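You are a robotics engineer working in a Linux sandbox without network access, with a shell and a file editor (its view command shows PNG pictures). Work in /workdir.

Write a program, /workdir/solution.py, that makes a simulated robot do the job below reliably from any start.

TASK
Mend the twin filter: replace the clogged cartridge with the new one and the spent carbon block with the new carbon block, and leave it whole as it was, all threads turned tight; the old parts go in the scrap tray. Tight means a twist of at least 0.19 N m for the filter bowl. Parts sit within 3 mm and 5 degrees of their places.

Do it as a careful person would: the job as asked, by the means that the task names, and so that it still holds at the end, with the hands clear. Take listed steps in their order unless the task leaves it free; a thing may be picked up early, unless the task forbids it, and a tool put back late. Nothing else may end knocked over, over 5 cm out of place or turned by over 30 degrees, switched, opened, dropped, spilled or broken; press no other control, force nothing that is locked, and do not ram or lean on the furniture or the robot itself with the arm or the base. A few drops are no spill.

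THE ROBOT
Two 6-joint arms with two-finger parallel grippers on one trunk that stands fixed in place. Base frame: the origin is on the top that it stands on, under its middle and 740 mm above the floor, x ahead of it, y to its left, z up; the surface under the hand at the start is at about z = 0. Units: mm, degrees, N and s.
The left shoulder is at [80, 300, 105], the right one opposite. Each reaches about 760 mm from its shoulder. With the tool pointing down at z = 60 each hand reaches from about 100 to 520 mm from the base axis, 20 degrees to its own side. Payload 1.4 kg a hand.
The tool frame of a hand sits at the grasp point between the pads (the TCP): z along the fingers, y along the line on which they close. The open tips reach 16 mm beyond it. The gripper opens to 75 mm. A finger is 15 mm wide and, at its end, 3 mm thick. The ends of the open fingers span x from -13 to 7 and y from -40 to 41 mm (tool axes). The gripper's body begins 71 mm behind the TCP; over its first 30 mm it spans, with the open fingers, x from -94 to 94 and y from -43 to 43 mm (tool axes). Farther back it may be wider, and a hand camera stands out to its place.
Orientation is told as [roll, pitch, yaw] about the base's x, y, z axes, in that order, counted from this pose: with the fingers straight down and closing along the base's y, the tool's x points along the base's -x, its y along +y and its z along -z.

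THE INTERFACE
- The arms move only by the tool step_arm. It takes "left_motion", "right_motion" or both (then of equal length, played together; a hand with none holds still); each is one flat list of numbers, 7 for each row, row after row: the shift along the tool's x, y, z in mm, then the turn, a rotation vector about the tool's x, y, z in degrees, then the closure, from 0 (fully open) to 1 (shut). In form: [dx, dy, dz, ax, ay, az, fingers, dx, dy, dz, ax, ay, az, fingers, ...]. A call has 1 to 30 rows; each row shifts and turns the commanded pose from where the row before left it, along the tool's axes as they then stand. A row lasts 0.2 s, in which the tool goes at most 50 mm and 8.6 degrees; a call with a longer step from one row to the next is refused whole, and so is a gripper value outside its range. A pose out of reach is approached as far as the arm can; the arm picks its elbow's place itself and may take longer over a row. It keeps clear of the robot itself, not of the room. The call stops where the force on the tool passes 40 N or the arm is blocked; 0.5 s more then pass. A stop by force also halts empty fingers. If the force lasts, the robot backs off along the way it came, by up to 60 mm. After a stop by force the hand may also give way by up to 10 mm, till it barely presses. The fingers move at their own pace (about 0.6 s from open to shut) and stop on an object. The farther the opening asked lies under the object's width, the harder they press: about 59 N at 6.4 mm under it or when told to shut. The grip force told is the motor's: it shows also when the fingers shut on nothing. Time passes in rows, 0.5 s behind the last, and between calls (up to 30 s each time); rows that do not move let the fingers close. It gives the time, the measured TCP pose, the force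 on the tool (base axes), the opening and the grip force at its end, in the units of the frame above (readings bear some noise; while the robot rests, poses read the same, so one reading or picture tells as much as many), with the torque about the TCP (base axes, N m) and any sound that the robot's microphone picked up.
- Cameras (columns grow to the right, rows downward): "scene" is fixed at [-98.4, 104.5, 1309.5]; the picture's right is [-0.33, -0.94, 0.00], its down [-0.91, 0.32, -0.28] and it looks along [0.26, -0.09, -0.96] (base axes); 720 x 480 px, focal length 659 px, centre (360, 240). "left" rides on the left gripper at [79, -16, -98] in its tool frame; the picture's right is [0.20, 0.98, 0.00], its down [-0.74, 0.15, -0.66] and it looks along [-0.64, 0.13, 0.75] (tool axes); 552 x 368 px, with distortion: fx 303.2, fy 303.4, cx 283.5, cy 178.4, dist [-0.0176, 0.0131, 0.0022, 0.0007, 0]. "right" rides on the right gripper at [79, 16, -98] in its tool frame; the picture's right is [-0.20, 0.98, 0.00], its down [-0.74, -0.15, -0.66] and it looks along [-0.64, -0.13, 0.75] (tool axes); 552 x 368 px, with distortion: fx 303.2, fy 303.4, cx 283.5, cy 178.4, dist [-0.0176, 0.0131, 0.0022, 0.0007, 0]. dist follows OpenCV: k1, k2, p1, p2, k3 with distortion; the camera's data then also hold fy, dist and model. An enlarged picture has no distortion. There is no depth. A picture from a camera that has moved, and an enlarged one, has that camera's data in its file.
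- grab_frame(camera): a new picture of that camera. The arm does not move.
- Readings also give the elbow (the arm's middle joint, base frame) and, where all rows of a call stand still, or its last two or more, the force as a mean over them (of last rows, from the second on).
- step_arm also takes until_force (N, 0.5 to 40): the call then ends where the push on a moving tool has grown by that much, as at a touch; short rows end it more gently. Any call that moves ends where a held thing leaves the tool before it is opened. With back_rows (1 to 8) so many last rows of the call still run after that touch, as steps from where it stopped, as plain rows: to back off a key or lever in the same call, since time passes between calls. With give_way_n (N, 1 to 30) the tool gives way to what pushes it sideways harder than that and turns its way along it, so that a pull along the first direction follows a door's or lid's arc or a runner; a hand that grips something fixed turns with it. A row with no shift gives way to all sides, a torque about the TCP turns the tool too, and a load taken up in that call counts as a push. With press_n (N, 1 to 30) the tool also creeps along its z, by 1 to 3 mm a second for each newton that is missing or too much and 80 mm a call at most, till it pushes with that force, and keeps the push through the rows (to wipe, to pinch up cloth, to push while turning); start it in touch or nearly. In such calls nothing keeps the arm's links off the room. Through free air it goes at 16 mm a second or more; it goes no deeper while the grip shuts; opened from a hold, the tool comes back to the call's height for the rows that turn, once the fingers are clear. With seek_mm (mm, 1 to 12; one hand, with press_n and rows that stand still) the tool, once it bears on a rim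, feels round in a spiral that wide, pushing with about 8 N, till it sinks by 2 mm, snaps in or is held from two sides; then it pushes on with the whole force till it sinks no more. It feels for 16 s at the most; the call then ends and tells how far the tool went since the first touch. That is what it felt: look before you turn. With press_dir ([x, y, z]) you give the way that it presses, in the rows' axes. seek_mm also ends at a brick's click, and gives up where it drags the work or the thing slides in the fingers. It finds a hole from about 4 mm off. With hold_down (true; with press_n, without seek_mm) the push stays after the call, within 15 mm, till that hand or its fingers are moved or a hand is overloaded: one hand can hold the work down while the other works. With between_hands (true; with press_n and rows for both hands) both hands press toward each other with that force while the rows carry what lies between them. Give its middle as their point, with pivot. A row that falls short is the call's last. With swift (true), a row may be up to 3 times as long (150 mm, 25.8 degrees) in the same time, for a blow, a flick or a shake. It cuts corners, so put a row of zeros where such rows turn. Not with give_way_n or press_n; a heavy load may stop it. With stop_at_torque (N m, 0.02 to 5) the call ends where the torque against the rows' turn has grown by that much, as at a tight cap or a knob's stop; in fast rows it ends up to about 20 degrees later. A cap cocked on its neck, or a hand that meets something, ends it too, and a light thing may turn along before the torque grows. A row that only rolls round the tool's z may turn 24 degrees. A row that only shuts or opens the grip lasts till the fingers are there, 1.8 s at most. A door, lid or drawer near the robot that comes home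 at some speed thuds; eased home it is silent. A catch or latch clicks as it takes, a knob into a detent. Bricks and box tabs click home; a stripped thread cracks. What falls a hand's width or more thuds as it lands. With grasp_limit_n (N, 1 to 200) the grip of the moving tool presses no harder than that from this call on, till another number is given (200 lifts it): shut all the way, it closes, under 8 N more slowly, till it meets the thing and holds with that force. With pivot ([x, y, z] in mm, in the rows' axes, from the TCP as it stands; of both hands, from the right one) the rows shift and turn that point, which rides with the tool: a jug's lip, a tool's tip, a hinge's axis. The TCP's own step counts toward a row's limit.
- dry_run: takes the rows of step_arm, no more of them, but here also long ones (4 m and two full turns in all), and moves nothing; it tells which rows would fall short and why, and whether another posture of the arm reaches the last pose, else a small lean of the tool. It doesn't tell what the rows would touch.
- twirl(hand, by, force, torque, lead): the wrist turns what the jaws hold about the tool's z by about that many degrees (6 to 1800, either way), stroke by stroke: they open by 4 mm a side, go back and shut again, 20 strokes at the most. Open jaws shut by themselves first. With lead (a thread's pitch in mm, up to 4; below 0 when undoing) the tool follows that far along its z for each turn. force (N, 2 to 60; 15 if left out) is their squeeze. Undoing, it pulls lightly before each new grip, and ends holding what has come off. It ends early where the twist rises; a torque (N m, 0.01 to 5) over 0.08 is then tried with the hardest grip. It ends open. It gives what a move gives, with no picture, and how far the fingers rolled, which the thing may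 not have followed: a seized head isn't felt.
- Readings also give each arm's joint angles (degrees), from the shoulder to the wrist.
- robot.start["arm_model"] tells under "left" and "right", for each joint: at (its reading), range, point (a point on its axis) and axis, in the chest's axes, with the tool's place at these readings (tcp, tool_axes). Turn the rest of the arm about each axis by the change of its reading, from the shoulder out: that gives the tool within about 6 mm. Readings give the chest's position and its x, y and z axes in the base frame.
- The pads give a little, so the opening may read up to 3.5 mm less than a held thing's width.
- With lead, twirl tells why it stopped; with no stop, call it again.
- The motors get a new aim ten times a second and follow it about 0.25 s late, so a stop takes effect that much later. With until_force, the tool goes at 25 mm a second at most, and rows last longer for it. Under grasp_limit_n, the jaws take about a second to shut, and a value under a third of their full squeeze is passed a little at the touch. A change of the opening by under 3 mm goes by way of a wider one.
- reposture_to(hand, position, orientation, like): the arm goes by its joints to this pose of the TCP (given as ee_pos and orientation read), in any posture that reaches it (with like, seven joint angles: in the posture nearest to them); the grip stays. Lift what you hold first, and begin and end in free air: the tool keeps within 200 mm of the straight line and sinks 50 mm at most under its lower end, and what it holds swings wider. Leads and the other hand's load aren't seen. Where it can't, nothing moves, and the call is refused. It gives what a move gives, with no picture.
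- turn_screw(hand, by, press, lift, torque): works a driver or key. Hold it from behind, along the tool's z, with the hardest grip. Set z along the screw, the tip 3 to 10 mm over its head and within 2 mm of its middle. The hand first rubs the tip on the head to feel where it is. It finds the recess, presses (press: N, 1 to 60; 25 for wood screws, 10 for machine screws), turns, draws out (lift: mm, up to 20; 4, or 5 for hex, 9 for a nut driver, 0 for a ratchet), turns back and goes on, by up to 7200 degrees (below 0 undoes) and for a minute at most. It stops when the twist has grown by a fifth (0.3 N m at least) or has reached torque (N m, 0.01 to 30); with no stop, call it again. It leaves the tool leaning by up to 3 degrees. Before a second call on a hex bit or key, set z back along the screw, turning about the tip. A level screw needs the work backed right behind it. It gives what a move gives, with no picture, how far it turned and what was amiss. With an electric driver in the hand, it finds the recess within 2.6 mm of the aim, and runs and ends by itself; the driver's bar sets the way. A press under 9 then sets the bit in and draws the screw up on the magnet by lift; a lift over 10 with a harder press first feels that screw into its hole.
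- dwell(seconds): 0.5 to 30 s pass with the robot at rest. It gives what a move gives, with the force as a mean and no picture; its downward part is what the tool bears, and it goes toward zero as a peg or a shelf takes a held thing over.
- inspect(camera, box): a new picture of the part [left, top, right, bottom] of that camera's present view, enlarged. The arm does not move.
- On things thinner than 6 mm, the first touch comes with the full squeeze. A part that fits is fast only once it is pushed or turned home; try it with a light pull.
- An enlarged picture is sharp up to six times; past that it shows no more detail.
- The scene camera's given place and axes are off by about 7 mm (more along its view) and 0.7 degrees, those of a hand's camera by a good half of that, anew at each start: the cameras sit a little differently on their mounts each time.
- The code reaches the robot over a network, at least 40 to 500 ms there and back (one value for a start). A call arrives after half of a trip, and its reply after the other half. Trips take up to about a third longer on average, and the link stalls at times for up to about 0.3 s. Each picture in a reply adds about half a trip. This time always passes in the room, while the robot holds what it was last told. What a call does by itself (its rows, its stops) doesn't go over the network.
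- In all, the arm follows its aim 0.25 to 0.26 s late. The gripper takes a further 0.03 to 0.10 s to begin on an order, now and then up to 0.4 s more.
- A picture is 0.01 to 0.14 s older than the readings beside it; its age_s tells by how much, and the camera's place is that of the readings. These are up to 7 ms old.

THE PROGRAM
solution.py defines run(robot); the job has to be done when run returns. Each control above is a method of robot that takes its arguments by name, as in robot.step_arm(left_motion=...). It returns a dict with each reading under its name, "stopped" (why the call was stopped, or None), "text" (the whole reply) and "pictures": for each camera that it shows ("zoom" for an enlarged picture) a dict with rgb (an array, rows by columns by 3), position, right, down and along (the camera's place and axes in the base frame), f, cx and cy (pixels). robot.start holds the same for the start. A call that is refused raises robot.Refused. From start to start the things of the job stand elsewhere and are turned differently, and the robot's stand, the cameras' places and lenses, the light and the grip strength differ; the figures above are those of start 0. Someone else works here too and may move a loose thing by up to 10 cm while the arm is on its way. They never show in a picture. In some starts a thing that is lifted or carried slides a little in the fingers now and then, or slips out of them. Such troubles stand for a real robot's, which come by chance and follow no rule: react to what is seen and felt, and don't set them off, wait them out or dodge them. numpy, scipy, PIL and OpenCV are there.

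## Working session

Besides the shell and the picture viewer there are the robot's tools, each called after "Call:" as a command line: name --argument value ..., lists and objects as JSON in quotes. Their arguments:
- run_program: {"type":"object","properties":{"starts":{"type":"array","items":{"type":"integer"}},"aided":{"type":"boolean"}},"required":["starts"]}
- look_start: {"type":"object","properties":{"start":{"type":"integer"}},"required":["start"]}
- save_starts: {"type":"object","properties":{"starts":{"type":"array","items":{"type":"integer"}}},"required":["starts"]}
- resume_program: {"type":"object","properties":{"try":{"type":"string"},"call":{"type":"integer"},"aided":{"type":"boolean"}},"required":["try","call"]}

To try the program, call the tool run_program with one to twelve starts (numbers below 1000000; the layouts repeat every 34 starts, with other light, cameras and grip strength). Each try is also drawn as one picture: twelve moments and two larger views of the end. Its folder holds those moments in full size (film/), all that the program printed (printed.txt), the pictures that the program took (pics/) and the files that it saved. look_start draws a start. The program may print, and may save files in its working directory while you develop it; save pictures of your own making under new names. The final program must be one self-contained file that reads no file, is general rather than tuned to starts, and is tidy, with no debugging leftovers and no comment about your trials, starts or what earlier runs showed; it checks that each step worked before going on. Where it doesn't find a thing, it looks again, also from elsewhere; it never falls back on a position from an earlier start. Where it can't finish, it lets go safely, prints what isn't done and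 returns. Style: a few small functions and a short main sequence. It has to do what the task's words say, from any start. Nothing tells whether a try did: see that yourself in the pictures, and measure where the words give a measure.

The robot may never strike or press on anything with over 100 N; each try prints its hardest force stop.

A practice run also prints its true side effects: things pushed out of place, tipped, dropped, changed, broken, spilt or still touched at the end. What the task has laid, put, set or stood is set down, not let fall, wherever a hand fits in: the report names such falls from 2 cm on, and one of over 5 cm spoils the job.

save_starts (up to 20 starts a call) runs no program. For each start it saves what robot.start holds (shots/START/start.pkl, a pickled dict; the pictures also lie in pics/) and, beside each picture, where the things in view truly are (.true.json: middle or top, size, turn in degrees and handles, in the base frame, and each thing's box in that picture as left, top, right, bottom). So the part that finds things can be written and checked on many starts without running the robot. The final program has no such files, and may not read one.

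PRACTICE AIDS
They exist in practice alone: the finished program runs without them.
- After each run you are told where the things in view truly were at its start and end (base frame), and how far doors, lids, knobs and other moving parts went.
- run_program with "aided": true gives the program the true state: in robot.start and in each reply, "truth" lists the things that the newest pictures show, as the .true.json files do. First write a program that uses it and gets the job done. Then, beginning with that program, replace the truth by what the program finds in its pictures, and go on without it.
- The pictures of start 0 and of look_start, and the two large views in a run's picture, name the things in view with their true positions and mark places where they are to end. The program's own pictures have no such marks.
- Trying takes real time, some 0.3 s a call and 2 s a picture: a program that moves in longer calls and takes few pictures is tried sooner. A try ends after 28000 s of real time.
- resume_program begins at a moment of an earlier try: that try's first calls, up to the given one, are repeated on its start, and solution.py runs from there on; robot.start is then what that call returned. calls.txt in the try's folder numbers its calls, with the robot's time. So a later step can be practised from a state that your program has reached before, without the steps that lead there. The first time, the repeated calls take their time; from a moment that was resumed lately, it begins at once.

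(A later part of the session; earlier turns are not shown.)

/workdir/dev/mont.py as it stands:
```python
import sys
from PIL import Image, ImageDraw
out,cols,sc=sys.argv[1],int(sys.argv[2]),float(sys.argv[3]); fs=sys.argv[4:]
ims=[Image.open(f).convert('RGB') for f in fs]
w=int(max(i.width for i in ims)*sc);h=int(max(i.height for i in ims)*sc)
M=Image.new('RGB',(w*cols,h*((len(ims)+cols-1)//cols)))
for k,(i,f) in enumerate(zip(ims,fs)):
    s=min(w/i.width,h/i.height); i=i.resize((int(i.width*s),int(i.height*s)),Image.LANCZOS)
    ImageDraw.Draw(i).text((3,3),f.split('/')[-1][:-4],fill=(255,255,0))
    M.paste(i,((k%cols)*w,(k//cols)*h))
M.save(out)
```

Call:
run_program --starts '[1,2,4,7,10,13,18,20]' --aided true

```text
start 1: the program ran to its end; ended at 55 s after 38 calls; force stops 0; side effects: none; picture: runs/010_start1/film.png
truly, at the start (base frame, mm): new cartridge middle [392.0, 7.0, 46.0], turned -159.0 degrees; new carbon block middle [111.0, -155.0, 46.0], turned -122.0 degrees; filter bowl middle [260.0, 72.0, 80.0], turned -90.0 degrees; filter bowl middle [260.0, -32.0, 80.0], turned -90.0 degrees; clogged cartridge middle [260.0, 72.0, 74.0], turned -90.0 degrees; spent carbon block middle [260.0, -32.0, 74.0], turned -90.0 degrees; scrap top [329.0, -244.0, 4.0], turned 72.0 degrees; scrap tray middle [329.0, -244.0, 15.0], turned 72.0 degrees; cross screwdriver middle [385.0, 440.0, 15.0], turned -90.0 degrees; bare marble slab middle [250.0, 500.0, 16.0], turned -90.0 degrees; twin filter leaflet middle [564.0, -24.0, 133.0], turned -94.0 degrees; finished plate stand middle [570.0, 560.0, 64.0], turned -90.0 degrees
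truly, at the end (base frame, mm): new cartridge middle [392.0, 7.0, 46.0], turned -159.0 degrees; new carbon block middle [111.0, -155.0, 46.0], turned -122.0 degrees; filter bowl middle [260.0, 72.0, 80.0], turned -90.0 degrees; filter bowl middle [260.0, -32.0, 80.0], turned -90.0 degrees; clogged cartridge middle [260.0, 72.0, 74.0], turned -90.0 degrees; spent carbon block middle [260.0, -32.0, 74.0], turned -90.0 degrees; scrap top [329.0, -244.0, 4.0], turned 72.0 degrees; scrap tray middle [329.0, -244.0, 15.0], turned 72.0 degrees; cross screwdriver middle [385.0, 440.0, 15.0], turned -90.0 degrees; bare marble slab middle [250.0, 500.0, 16.0], turned -90.0 degrees; twin filter leaflet middle [564.0, -24.0, 133.0], turned -94.0 degrees; finished plate stand middle [570.0, 560.0, 64.0], turned -90.0 degrees

start 2: the program ran to its end; ended at 51 s after 38 calls; force stops 0; side effects: none; picture: runs/010_start2/film.png
truly, at the start (base frame, mm): new cartridge middle [245.0, -122.0, 46.0], turned 94.0 degrees; new carbon block middle [81.0, -141.0, 46.0], turned -154.0 degrees; filter bowl middle [260.0, 72.0, 80.0], turned -90.0 degrees; filter bowl middle [260.0, -32.0, 80.0], turned -90.0 degrees; clogged cartridge middle [260.0, 72.0, 74.0], turned -90.0 degrees; spent carbon block middle [260.0, -32.0, 74.0], turned -90.0 degrees; scrap top [279.0, -315.0, 4.0], turned -77.0 degrees; scrap tray middle [279.0, -315.0, 15.0], turned -77.0 degrees; cross screwdriver middle [385.0, 440.0, 15.0], turned -90.0 degrees; twin filter leaflet middle [527.0, 80.0, 133.0], turned -85.0 degrees; bare marble slab middle [250.0, 500.0, 16.0], turned -90.0 degrees; finished plate stand middle [570.0, 560.0, 64.0], turned -90.0 degrees
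truly, at the end (base frame, mm): new cartridge middle [245.0, -122.0, 46.0], turned 94.0 degrees; new carbon block middle [81.0, -141.0, 46.0], turned -154.0 degrees; filter bowl middle [260.0, 72.0, 80.0], turned -90.0 degrees; filter bowl middle [260.0, -32.0, 80.0], turned -90.0 degrees; clogged cartridge middle [260.0, 72.0, 74.0], turned -90.0 degrees; spent carbon block middle [260.0, -32.0, 74.0], turned -90.0 degrees; scrap top [279.0, -315.0, 4.0], turned -77.0 degrees; scrap tray middle [279.0, -315.0, 15.0], turned -77.0 degrees; cross screwdriver middle [385.0, 440.0, 15.0], turned -90.0 degrees; bare marble slab middle [250.0, 500.0, 16.0], turned -90.0 degrees; twin filter leaflet middle [527.0, 80.0, 133.0], turned -85.0 degrees; finished plate stand middle [570.0, 560.0, 64.0], turned -90.0 degrees

start 4: the program ran to its end; ended at 51 s after 38 calls; force stops 0; side effects: none; picture: runs/010_start4/film.png
truly, at the start (base frame, mm): new cartridge middle [244.0, 65.0, 46.0], turned 174.0 degrees; new carbon block middle [130.0, -107.0, 46.0], turned -139.0 degrees; filter bowl middle [360.0, 72.0, 80.0], turned -90.0 degrees; filter bowl middle [360.0, -32.0, 80.0], turned -90.0 degrees; clogged cartridge middle [360.0, 72.0, 74.0], turned -90.0 degrees; spent carbon block middle [360.0, -32.0, 74.0], turned -90.0 degrees; scrap top [418.0, -279.0, 4.0], turned -83.0 degrees; scrap tray middle [418.0, -279.0, 15.0], turned -83.0 degrees; cross screwdriver middle [485.0, 440.0, 15.0], turned -90.0 degrees; bare marble slab middle [350.0, 500.0, 16.0], turned -90.0 degrees; twin filter leaflet middle [642.0, 11.0, 133.0], turned -94.0 degrees; finished plate stand middle [670.0, 560.0, 64.0], turned -90.0 degrees; cutlery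 beaker middle [15.0, 475.0, 43.0], turned -92.0 degrees
truly, at the end (base frame, mm): new cartridge middle [244.0, 65.0, 46.0], turned 174.0 degrees; filter bowl middle [360.0, 72.0, 80.0], turned -90.0 degrees; filter bowl middle [360.0, -32.0, 80.0], turned -90.0 degrees; clogged cartridge middle [360.0, 72.0, 74.0], turned -90.0 degrees; spent carbon block middle [360.0, -32.0, 74.0], turned -90.0 degrees; scrap top [418.0, -279.0, 4.0], turned -83.0 degrees; scrap tray middle [418.0, -279.0, 15.0], turned -83.0 degrees; bare marble slab middle [350.0, 500.0, 16.0], turned -90.0 degrees; cross screwdriver middle [485.0, 440.0, 15.0], turned -90.0 degrees; cutlery beaker middle [15.0, 475.0, 43.0], turned -92.0 degrees

start 7: the program ran to its end; ended at 57 s after 38 calls; force stops 0; side effects: none; picture: runs/010_start7/film.png
truly, at the start (base frame, mm): new cartridge middle [344.0, 15.0, 46.0], turned 143.0 degrees; new carbon block middle [148.0, -36.0, 46.0], turned -137.0 degrees; filter bowl middle [260.0, 122.0, 80.0], turned -90.0 degrees; filter bowl middle [260.0, 18.0, 80.0], turned -90.0 degrees; clogged cartridge middle [260.0, 122.0, 74.0], turned -90.0 degrees; spent carbon block middle [260.0, 18.0, 74.0], turned -90.0 degrees; scrap top [301.0, -148.0, 4.0], turned 177.0 degrees; scrap tray middle [301.0, -148.0, 15.0], turned 177.0 degrees; cross screwdriver middle [385.0, 490.0, 15.0], turned -90.0 degrees; twin filter leaflet middle [563.0, 61.0, 133.0], turned -88.0 degrees; bare marble slab middle [250.0, 550.0, 16.0], turned -90.0 degrees; finished plate stand middle [570.0, 610.0, 64.0], turned -90.0 degrees
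truly, at the end (base frame, mm): new cartridge middle [344.0, 15.0, 46.0], turned 143.0 degrees; new carbon block middle [148.0, -36.0, 46.0], turned -137.0 degrees; filter bowl middle [260.0, 122.0, 80.0], turned -90.0 degrees; filter bowl middle [260.0, 18.0, 80.0], turned -90.0 degrees; clogged cartridge middle [260.0, 122.0, 74.0], turned -90.0 degrees; spent carbon block middle [260.0, 18.0, 74.0], turned -90.0 degrees; scrap top [301.0, -148.0, 4.0], turned 177.0 degrees; scrap tray middle [301.0, -148.0, 15.0], turned 177.0 degrees; cross screwdriver middle [385.0, 490.0, 15.0], turned -90.0 degrees; bare marble slab middle [250.0, 550.0, 16.0], turned -90.0 degrees; twin filter leaflet middle [563.0, 61.0, 133.0], turned -88.0 degrees

start 10: the program ran to its end; ended at 49 s after 38 calls; force stops 0; side effects: none; picture: runs/010_start10/film.png
truly, at the start (base frame, mm): new cartridge middle [215.0, 3.0, 46.0], turned 155.0 degrees; filter bowl middle [310.0, 122.0, 80.0], turned -90.0 degrees; filter bowl middle [310.0, 18.0, 80.0], turned -90.0 degrees; clogged cartridge middle [310.0, 122.0, 74.0], turned -90.0 degrees; spent carbon block middle [310.0, 18.0, 74.0], turned -90.0 degrees; scrap top [386.0, -164.0, 4.0], turned 71.0 degrees; scrap tray middle [386.0, -164.0, 15.0], turned 71.0 degrees; cross screwdriver middle [435.0, 490.0, 15.0], turned -90.0 degrees; bare marble slab middle [300.0, 550.0, 16.0], turned -90.0 degrees; twin filter leaflet middle [603.0, -9.0, 133.0], turned -90.0 degrees; finished plate stand middle [620.0, 610.0, 64.0], turned -90.0 degrees
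truly, at the end (base frame, mm): new cartridge middle [215.0, 3.0, 46.0], turned 155.0 degrees; new carbon block middle [129.0, -52.0, 46.0], turned -72.0 degrees; filter bowl middle [310.0, 122.0, 80.0], turned -90.0 degrees; filter bowl middle [310.0, 18.0, 80.0], turned -90.0 degrees; clogged cartridge middle [310.0, 122.0, 74.0], turned -90.0 degrees; spent carbon block middle [310.0, 18.0, 74.0], turned -90.0 degrees; scrap top [386.0, -164.0, 4.0], turned 71.0 degrees; scrap tray middle [386.0, -164.0, 15.0], turned 71.0 degrees; cross screwdriver middle [435.0, 490.0, 15.0], turned -90.0 degrees; twin filter leaflet middle [603.0, -9.0, 133.0], turned -90.0 degrees

start 13: the program ran to its end; ended at 57 s after 38 calls; force stops 0; side effects: none; picture: runs/010_start13/film.png
truly, at the start (base frame, mm): new cartridge middle [141.0, 126.0, 46.0], turned 27.0 degrees; new carbon block middle [123.0, -64.0, 46.0], turned -173.0 degrees; filter bowl middle [260.0, 122.0, 80.0], turned -90.0 degrees; filter bowl middle [260.0, 18.0, 80.0], turned -90.0 degrees; clogged cartridge middle [260.0, 122.0, 74.0], turned -90.0 degrees; spent carbon block middle [260.0, 18.0, 74.0], turned -90.0 degrees; scrap tray middle [256.0, -276.0, 15.0], turned 41.0 degrees; cross screwdriver middle [385.0, 490.0, 15.0], turned -90.0 degrees; twin filter leaflet middle [522.0, 23.0, 133.0], turned -93.0 degrees; bare marble slab middle [250.0, 550.0, 16.0], turned -90.0 degrees; finished plate stand middle [570.0, 610.0, 64.0], turned -90.0 degrees
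truly, at the end (base frame, mm): new cartridge middle [141.0, 126.0, 46.0], turned 27.0 degrees; new carbon block middle [123.0, -64.0, 46.0], turned -173.0 degrees; filter bowl middle [260.0, 122.0, 80.0], turned -90.0 degrees; filter bowl middle [260.0, 18.0, 80.0], turned -90.0 degrees; clogged cartridge middle [260.0, 122.0, 74.0], turned -90.0 degrees; spent carbon block middle [260.0, 18.0, 74.0], turned -90.0 degrees; scrap top [256.0, -276.0, 4.0], turned 41.0 degrees; scrap tray middle [256.0, -276.0, 15.0], turned 41.0 degrees; cross screwdriver middle [385.0, 490.0, 15.0], turned -90.0 degrees; bare marble slab middle [250.0, 550.0, 16.0], turned -90.0 degrees; twin filter leaflet middle [522.0, 23.0, 133.0], turned -93.0 degrees

start 18: the program ran to its end; ended at 62 s after 38 calls; force stops 0; side effects: none; picture: runs/010_start18/film.png
truly, at the start (base frame, mm): new cartridge middle [183.0, -211.0, 46.0], turned -41.0 degrees; new carbon block middle [365.0, 73.0, 46.0], turned -114.0 degrees; filter bowl middle [260.0, 72.0, 80.0], turned -90.0 degrees; filter bowl middle [260.0, -32.0, 80.0], turned -90.0 degrees; clogged cartridge middle [260.0, 72.0, 74.0], turned -90.0 degrees; spent carbon block middle [260.0, -32.0, 74.0], turned -90.0 degrees; scrap top [365.0, -197.0, 4.0], turned -86.0 degrees; scrap tray middle [365.0, -197.0, 15.0], turned -86.0 degrees; cross screwdriver middle [385.0, 440.0, 15.0], turned -90.0 degrees; bare marble slab middle [250.0, 500.0, 16.0], turned -90.0 degrees; twin filter leaflet middle [562.0, -21.0, 133.0], turned -91.0 degrees; finished plate stand middle [570.0, 560.0, 64.0], turned -90.0 degrees
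truly, at the end (base frame, mm): new cartridge middle [183.0, -211.0, 46.0], turned -41.0 degrees; new carbon block middle [365.0, 73.0, 46.0], turned -114.0 degrees; filter bowl middle [260.0, 72.0, 80.0], turned -90.0 degrees; filter bowl middle [260.0, -32.0, 80.0], turned -90.0 degrees; clogged cartridge middle [260.0, 72.0, 74.0], turned -90.0 degrees; spent carbon block middle [260.0, -32.0, 74.0], turned -90.0 degrees; scrap top [365.0, -197.0, 4.0], turned -86.0 degrees; scrap tray middle [365.0, -197.0, 15.0], turned -86.0 degrees; cross screwdriver middle [385.0, 440.0, 15.0], turned -90.0 degrees; bare marble slab middle [250.0, 500.0, 16.0], turned -90.0 degrees; twin filter leaflet middle [562.0, -21.0, 133.0], turned -91.0 degrees; finished plate stand middle [570.0, 560.0, 64.0], turned -90.0 degrees

start 20: the program ran to its end; ended at 47 s after 38 calls; force stops 0; side effects: none; picture: runs/010_start20/film.png
truly, at the start (base frame, mm): new cartridge middle [304.0, -296.0, 46.0], turned 90.0 degrees; new carbon block middle [316.0, -175.0, 46.0], turned -9.0 degrees; filter bowl middle [360.0, 122.0, 80.0], turned -90.0 degrees; filter bowl middle [360.0, 18.0, 80.0], turned -90.0 degrees; clogged cartridge middle [360.0, 122.0, 74.0], turned -90.0 degrees; spent carbon block middle [360.0, 18.0, 74.0], turned -90.0 degrees; scrap top [467.0, -221.0, 4.0], turned -92.0 degrees; scrap tray middle [467.0, -221.0, 15.0], turned -92.0 degrees; cross screwdriver middle [485.0, 490.0, 15.0], turned -90.0 degrees; twin filter leaflet middle [570.0, 104.0, 133.0], turned -94.0 degrees; bare marble slab middle [350.0, 550.0, 16.0], turned -90.0 degrees; finished plate stand middle [670.0, 610.0, 64.0], turned -90.0 degrees
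truly, at the end (base frame, mm): new cartridge middle [304.0, -296.0, 46.0], turned 90.0 degrees; new carbon block middle [316.0, -175.0, 46.0], turned -9.0 degrees; filter bowl middle [360.0, 122.0, 80.0], turned -90.0 degrees; filter bowl middle [360.0, 18.0, 80.0], turned -90.0 degrees; clogged cartridge middle [360.0, 122.0, 74.0], turned -90.0 degrees; spent carbon block middle [360.0, 18.0, 74.0], turned -90.0 degrees; scrap top [467.0, -221.0, 4.0], turned -92.0 degrees; scrap tray middle [467.0, -221.0, 15.0], turned -92.0 degrees; bare marble slab middle [350.0, 550.0, 16.0], turned -90.0 degrees; cross screwdriver middle [485.0, 490.0, 15.0], turned -90.0 degrees; twin filter leaflet middle [570.0, 104.0, 133.0], turned -94.0 degrees
```

```bash
cd /workdir; ls -ld --time-style=full-iso runs/*/ | tail -8; f=(); for r in runs/01[0-7]_*; do f+=($(ls $r/pics/*_right.png | sed -n '2,3p;6p')); done; python3 dev/mont.py t.png 4 0.75 ${f[@]}
```

```text
drwxr-xr-x 4 agent agent 4096 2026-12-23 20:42:29.675397663 +0000 runs/010_start1/
drwxr-xr-x 4 agent agent 4096 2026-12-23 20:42:24.819397458 +0000 runs/010_start10/
drwxr-xr-x 4 agent agent 4096 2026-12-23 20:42:28.831397627 +0000 runs/010_start13/
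drwxr-xr-x 4 agent agent 4096 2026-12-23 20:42:48.323398449 +0000 runs/010_start18/
drwxr-xr-x 4 agent agent 4096 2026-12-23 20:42:35.051397889 +0000 runs/010_start2/
drwxr-xr-x 4 agent agent 4096 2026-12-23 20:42:36.083397933 +0000 runs/010_start20/
drwxr-xr-x 4 agent agent 4096 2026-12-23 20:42:40.031398099 +0000 runs/010_start4/
drwxr-xr-x 4 agent agent 4096 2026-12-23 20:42:29.763397666 +0000 runs/010_start7/
```

View /workdir/t.png

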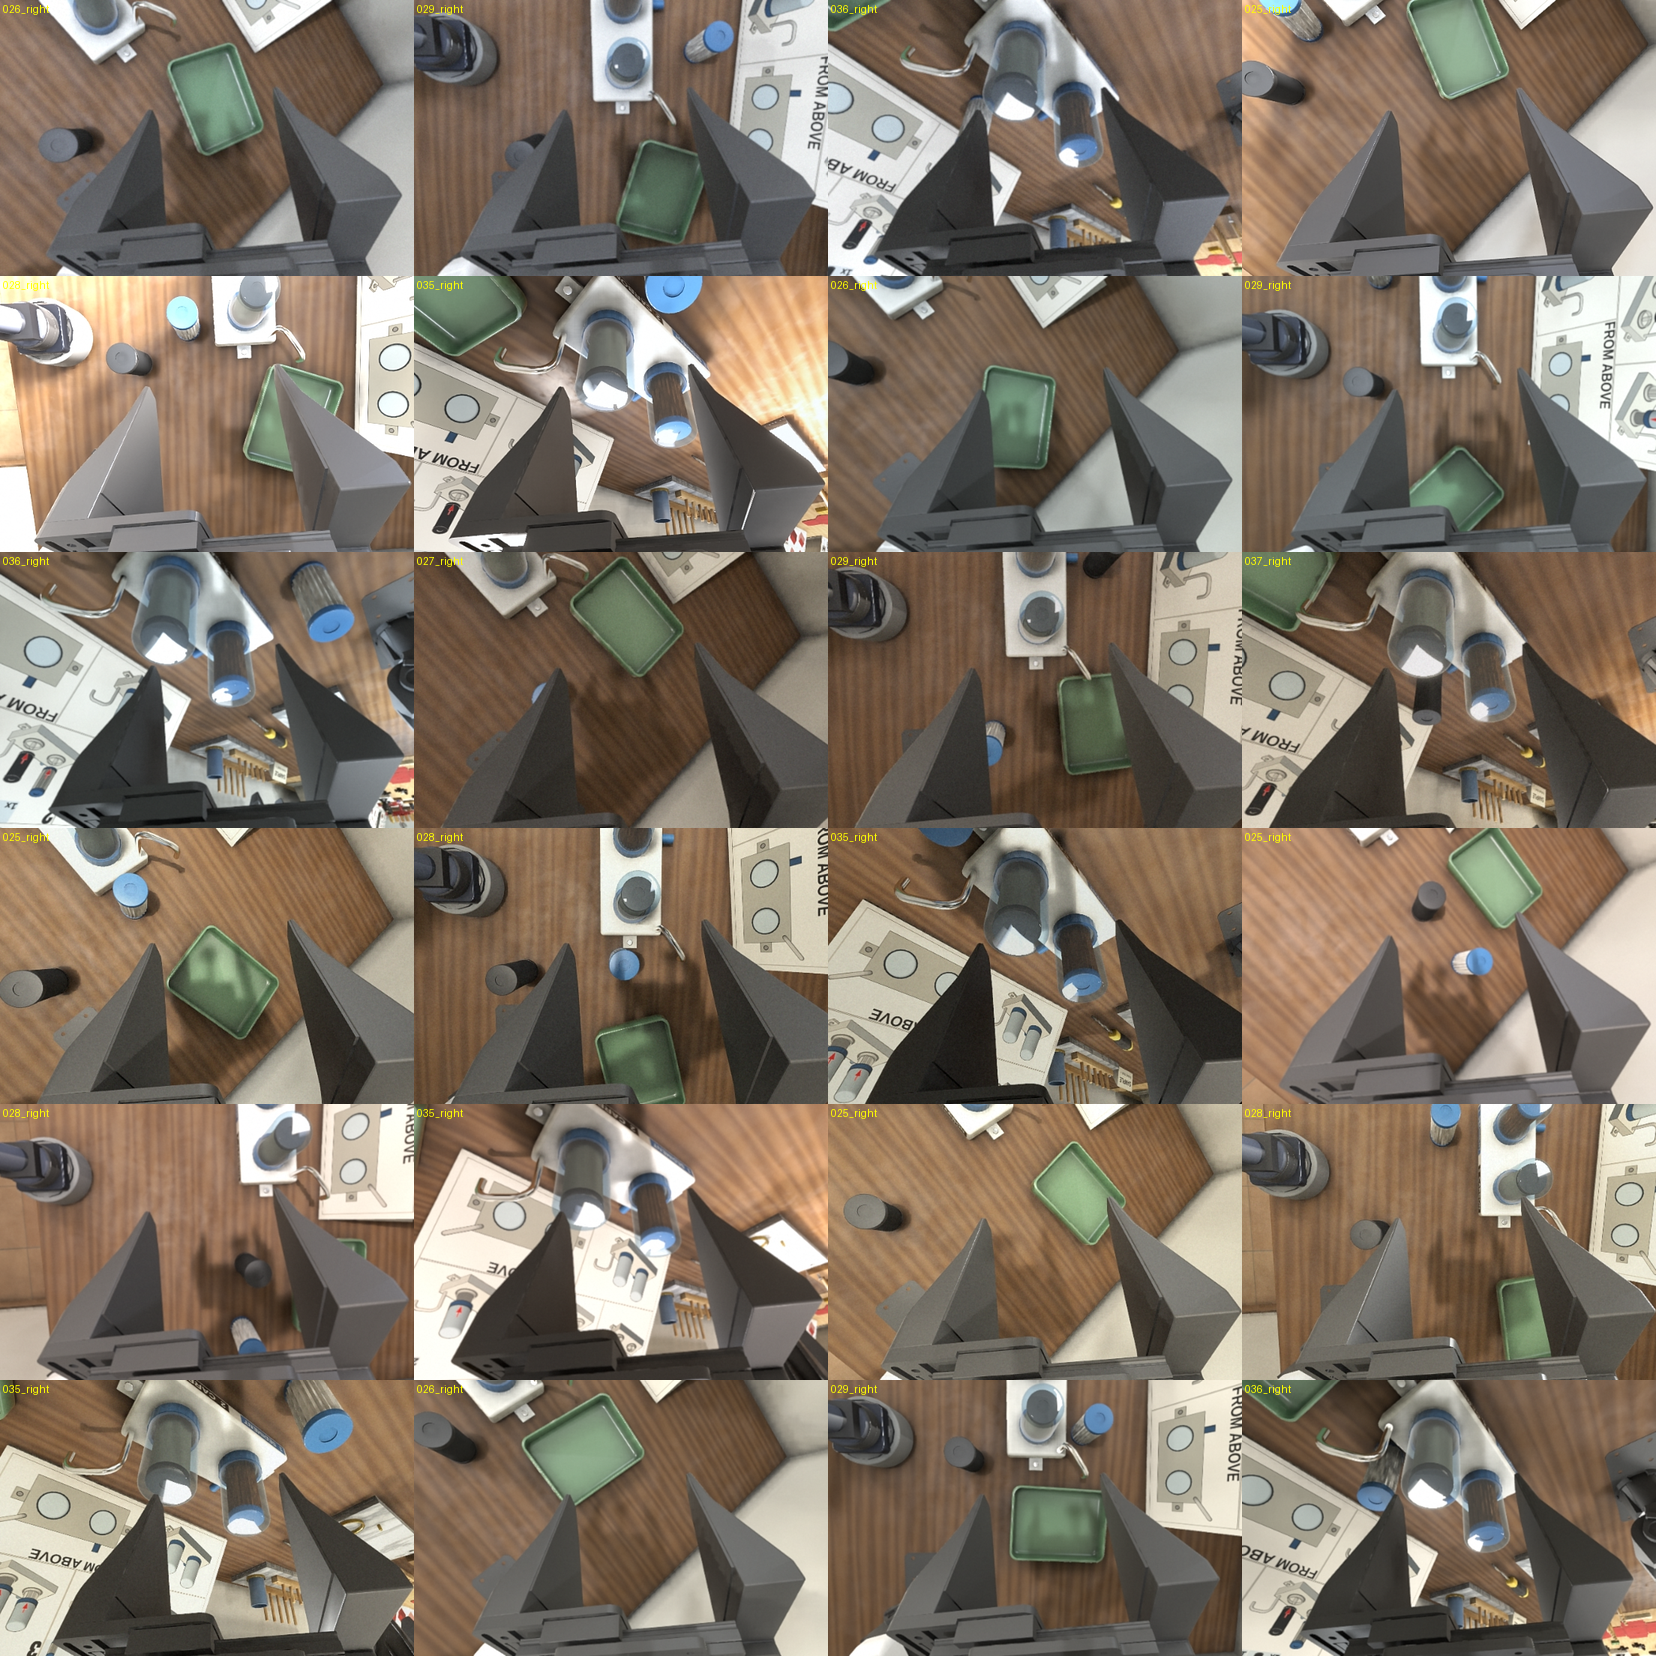

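```bash
cd /workdir; ls; ls dev runs; cat dev/lib0.py; cat dev/e7.py
```

```text
dev
m0.png
m1.png
m2.png
m3.png
m4.png
m5.png
pics
runs
shots
solution.py
start0
t.png
tab.py
dev:
cal0.py
cal1.py
e1.py
e2.py
e3.py
e4.py
e5.py
e6.py
e7.py
geo.py
kin.py
lib0.py
mnt.py
mont.py
ov.py
sift0.py
vis0.py

runs:
003_start0
004_start0
005_start0
006_start0
007_start0
008_start0
009_start0
010_start1
010_start10
010_start13
010_start18
010_start2
010_start20
010_start4
010_start7
import numpy as np, pickle
from scipy.spatial.transform import Rotation as Ro
np.set_printoptions(precision=1,suppress=True,linewidth=200)
R0=np.diag([-1.,1,-1])
def ori(rpy): return Ro.from_euler('xyz',rpy,degrees=True).as_matrix()@R0
def rpy(R): return Ro.from_matrix(R@R0).as_euler('xyz',degrees=True)
class Bot:
    def __init__(s,robot):
        s.r=robot; s.last=dict(robot.start); s.log=[]; s.grip={'left':0,'right':0}
    def call(s,name,**k):
        r=getattr(s.r,name)(**k)
        s.last.update({a:b for a,b in r.items() if a.startswith(('left_','right_','time'))})
        s.log.append((name,k,r,dict(s.last)))
        return r
    def pose(s,h): return np.array(s.last[h+'_ee_pos']),ori(s.last[h+'_orientation'])
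    def rows(s,h,p,R,v=30,w=7):
        p0,Ra=s.pose(h); rv=Ro.from_matrix(Ra.T@R).as_rotvec()
        n=int(max(1,np.ceil(np.linalg.norm(p-p0)/v),np.ceil(np.degrees(np.linalg.norm(rv))/w)))
        out=[]
        for i in range(n):
            Ri=Ra@Ro.from_rotvec(rv*i/n).as_matrix()
            out+=[*(Ri.T@(p-p0)/n),*np.degrees(rv/n),s.grip[h]]
        return [float(x) for x in out]
    def go(s,h,p,R,v=30,w=7,fix=0,quiet=False,**k):
        p=np.array(p,float)
        for i in range(1+fix):
            r=s.call('step_arm',**{h+'_motion':s.rows(h,p,R,v,w)},**k)
            a,B=s.pose(h)
            if not quiet: print(h,'go',p,rpy(R),'err',a-p,Ro.from_matrix(B@R.T).as_rotvec(degrees=True),'F',r[h+'_force'],r[h+'_ft_torque'],'q',r[h+'_joint angles'],r['stopped'] or '','REACH' if 'out of reach' in r['text'] else '')
        return r
    def pic(s,c): return s.call('grab_frame',camera=c)
    def zoom(s,c,box): return s.call('inspect',camera=c,box=[float(x) for x in box])
    def save(s): pickle.dump((s.r.start,s.log),open('log.pkl','wb'))
def thing(truth,name): return [t for t in truth if t['name']==name]
def lookpose(h,target,yaw,tilt,z,roll=0):
    "tool pose whose camera looks at target"
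    R=Ro.from_euler('z',yaw,degrees=True).as_matrix()@ori([roll,-tilt,0])
    sg=1 if h=='right' else -1
    c=R@np.array([79,16*sg,-98.]); a=R@np.array([-.64,-.13*sg,.75]); dn=R@np.array([-.74,-.15*sg,-.66])
    a=a-0.3*dn
    t=(target[2]-(z+c[2]))/a[2]
    return np.array(target)-a*t-c,R
from scipy.optimize import least_squares
class Arm:
    def __init__(s,m,chest):
        s.idx=[0,1,3,4,5,6]
        s.at=np.array(m['at'])[s.idx]; s.rng=np.array(m['range'])[s.idx]
        s.pt=np.array(m['point'])[s.idx]+chest; s.ax=np.array(m['axis'])[s.idx]
        s.ax/=np.linalg.norm(s.ax,axis=1)[:,None]
        s.tcp=np.array(m['tcp'])+chest; s.R=Ro.from_matrix(np.array(m['tool_axes']).T).as_matrix()
    def fk(s,q):
        R=np.eye(3);t=np.zeros(3)
        for p,a,d in zip(s.pt,s.ax,np.radians(np.array(q)-s.at)):
            r=Ro.from_rotvec(a*d).as_matrix()
            t=t+R@(p-r@p);R=R@r
        return R@s.tcp+t,R@s.R
    def ik(s,p,R,q0=None):
        def f(q):
            a,B=s.fk(q)
            return np.r_[a-p,200*Ro.from_matrix(B@R.T).as_rotvec()]
        r=least_squares(f,s.at if q0 is None else q0)
        return r.x,np.linalg.norm(r.fun)
class Cal:
    def __init__(s,b,h,off):
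        s.b=b;s.h=h;s.off=np.array(off);st=b.r.start
        s.A=Arm(b.model[h],np.array([0,0,105.1]))
    def q(s): return np.array(s.b.last[s.h+'_joint angles'])[s.A.idx]
    def true(s): return s.A.fk(s.q()+s.off)
    def go(s,p,R,**k):
        q,e=s.A.ik(np.array(p,float),R,s.q()+s.off)
        return s.b.go(s.h,*s.A.fk(q-s.off),**k)
def tr(r,names=('filter bowl','clogged cartridge')): return [(t['name'][:8],t['centre'],t['yaw'],t['tilt']) for t in r['truth'] if t['name'] in names]
def brief(r,h): return ' | '.join(l for l in r['text'].split('\n') if not l.startswith((('right' if h=='left' else 'left')+'_','chest',h+'_elbow')))
def lean(yaw,tilt): return Ro.from_euler('z',yaw,degrees=True).as_matrix()@ori([0,-tilt,0])
def grip(b,h,g,**k):
    b.grip[h]=g; r=b.call('step_arm',**{h+'_motion':[0,0,0,0,0,0,g]*2},**k); print('grip',r[h+'_finger_gap'],r[h+'_grasp_force'],r[h+'_force'],r['stopped']); return r
def jmove(b,h,A,q,v=45,w=8):
    q0=np.array(b.last[h+'_joint angles'])[A.idx]
    for n in range(1,200):
        P=[b.pose(h)]+[A.fk(q0+(q-q0)*(i+1)/n) for i in range(n)]
        rows=[[*(a[1].T@(c[0]-a[0])),*Ro.from_matrix(a[1].T@c[1]).as_rotvec(degrees=True),b.grip[h]] for a,c in zip(P,P[1:])]
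        r=np.array(rows)
        if np.linalg.norm(r[:,:3],axis=1).max()<v and np.linalg.norm(r[:,3:6],axis=1).max()<w: break
    rows.append([0]*6+[b.grip[h]])
    for i in range(0,len(rows),30): r=b.call('step_arm',**{h+'_motion':[float(x) for x in np.ravel(rows[i:i+30])]})
    if r['stopped'] or 'out of reach' in r['text']: print(r['stopped'],r['text'][-400:])
    return r
def aim(h,A,C,T,seed,row=-.2):
    sg=1 if h=='right' else -1
    m=np.array([79,16*sg,-98.]); a=np.array([-.64,-.13*sg,.75])+row*np.array([-.74,-.15*sg,-.66]); a/=np.linalg.norm(a)
    def f(q):
        p,R=A.fk(q); c=p+R@m; d=T-c
        return np.r_[(c-C)/20,(R@a-d/np.linalg.norm(d))*30,(q-seed)/[200,200,200,200,200,30]]
    r=least_squares(f,seed,bounds=(A.rng[:,0]+[5,5,20,5,5,5],A.rng[:,1]-5))
    return r.x
def aim(h,A,T,z,j5,j6,row=-.25):
    sg=1 if h=='right' else -1
    m=np.array([79,16*sg,-98.]); a=np.array([-.64,-.13*sg,.75])+row*np.array([-.74,-.15*sg,-.66]); a/=np.linalg.norm(a)
    def f(x):
        p,R=A.fk([*x,82,j5,j6]); d=T-p-R@m
        return np.r_[(p[2]-z)/100,R@a-d/np.linalg.norm(d)]
    r=least_squares(f,[40,5,80],bounds=([-60,-50,25],[110,70,150]))
    return np.r_[r.x,82,j5,j6]
def views(h,O):
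    V=[([300,60,0],290,59,105)] if h=='left' else [([280,-230,0],290,59,105),([270,-20,0],290,59,105)]
    return V+[(O+[0,0,40],z,j5,j6) for z,j5,j6 in((240,70,70),(200,90,50),(190,90,0),(200,90,-50),(230,110,-70),(190,90,0),(200,75,20))]
def run(robot):
    b=Bot(robot); b.model=robot.start['arm_model']
    bw=[t['centre'] for t in robot.start['truth'] if t['name']=='filter bowl']
    O=np.mean(bw,0)*[1,1,0]
    for h,sg in(('left',1),('right',-1)):
        A=Arm(b.model[h],np.array([0,0,105.1]))
        b.go(h,[330,sg*290,200],ori([0,-22,0]),quiet=True)
        for T,z,j5,j6 in views(h,O):
            jmove(b,h,A,aim(h,A,np.array(T),z,j5,j6)); b.pic(h)
        jmove(b,h,A,np.array([0,-8,90,78,90,0.]))
    b.save()
```

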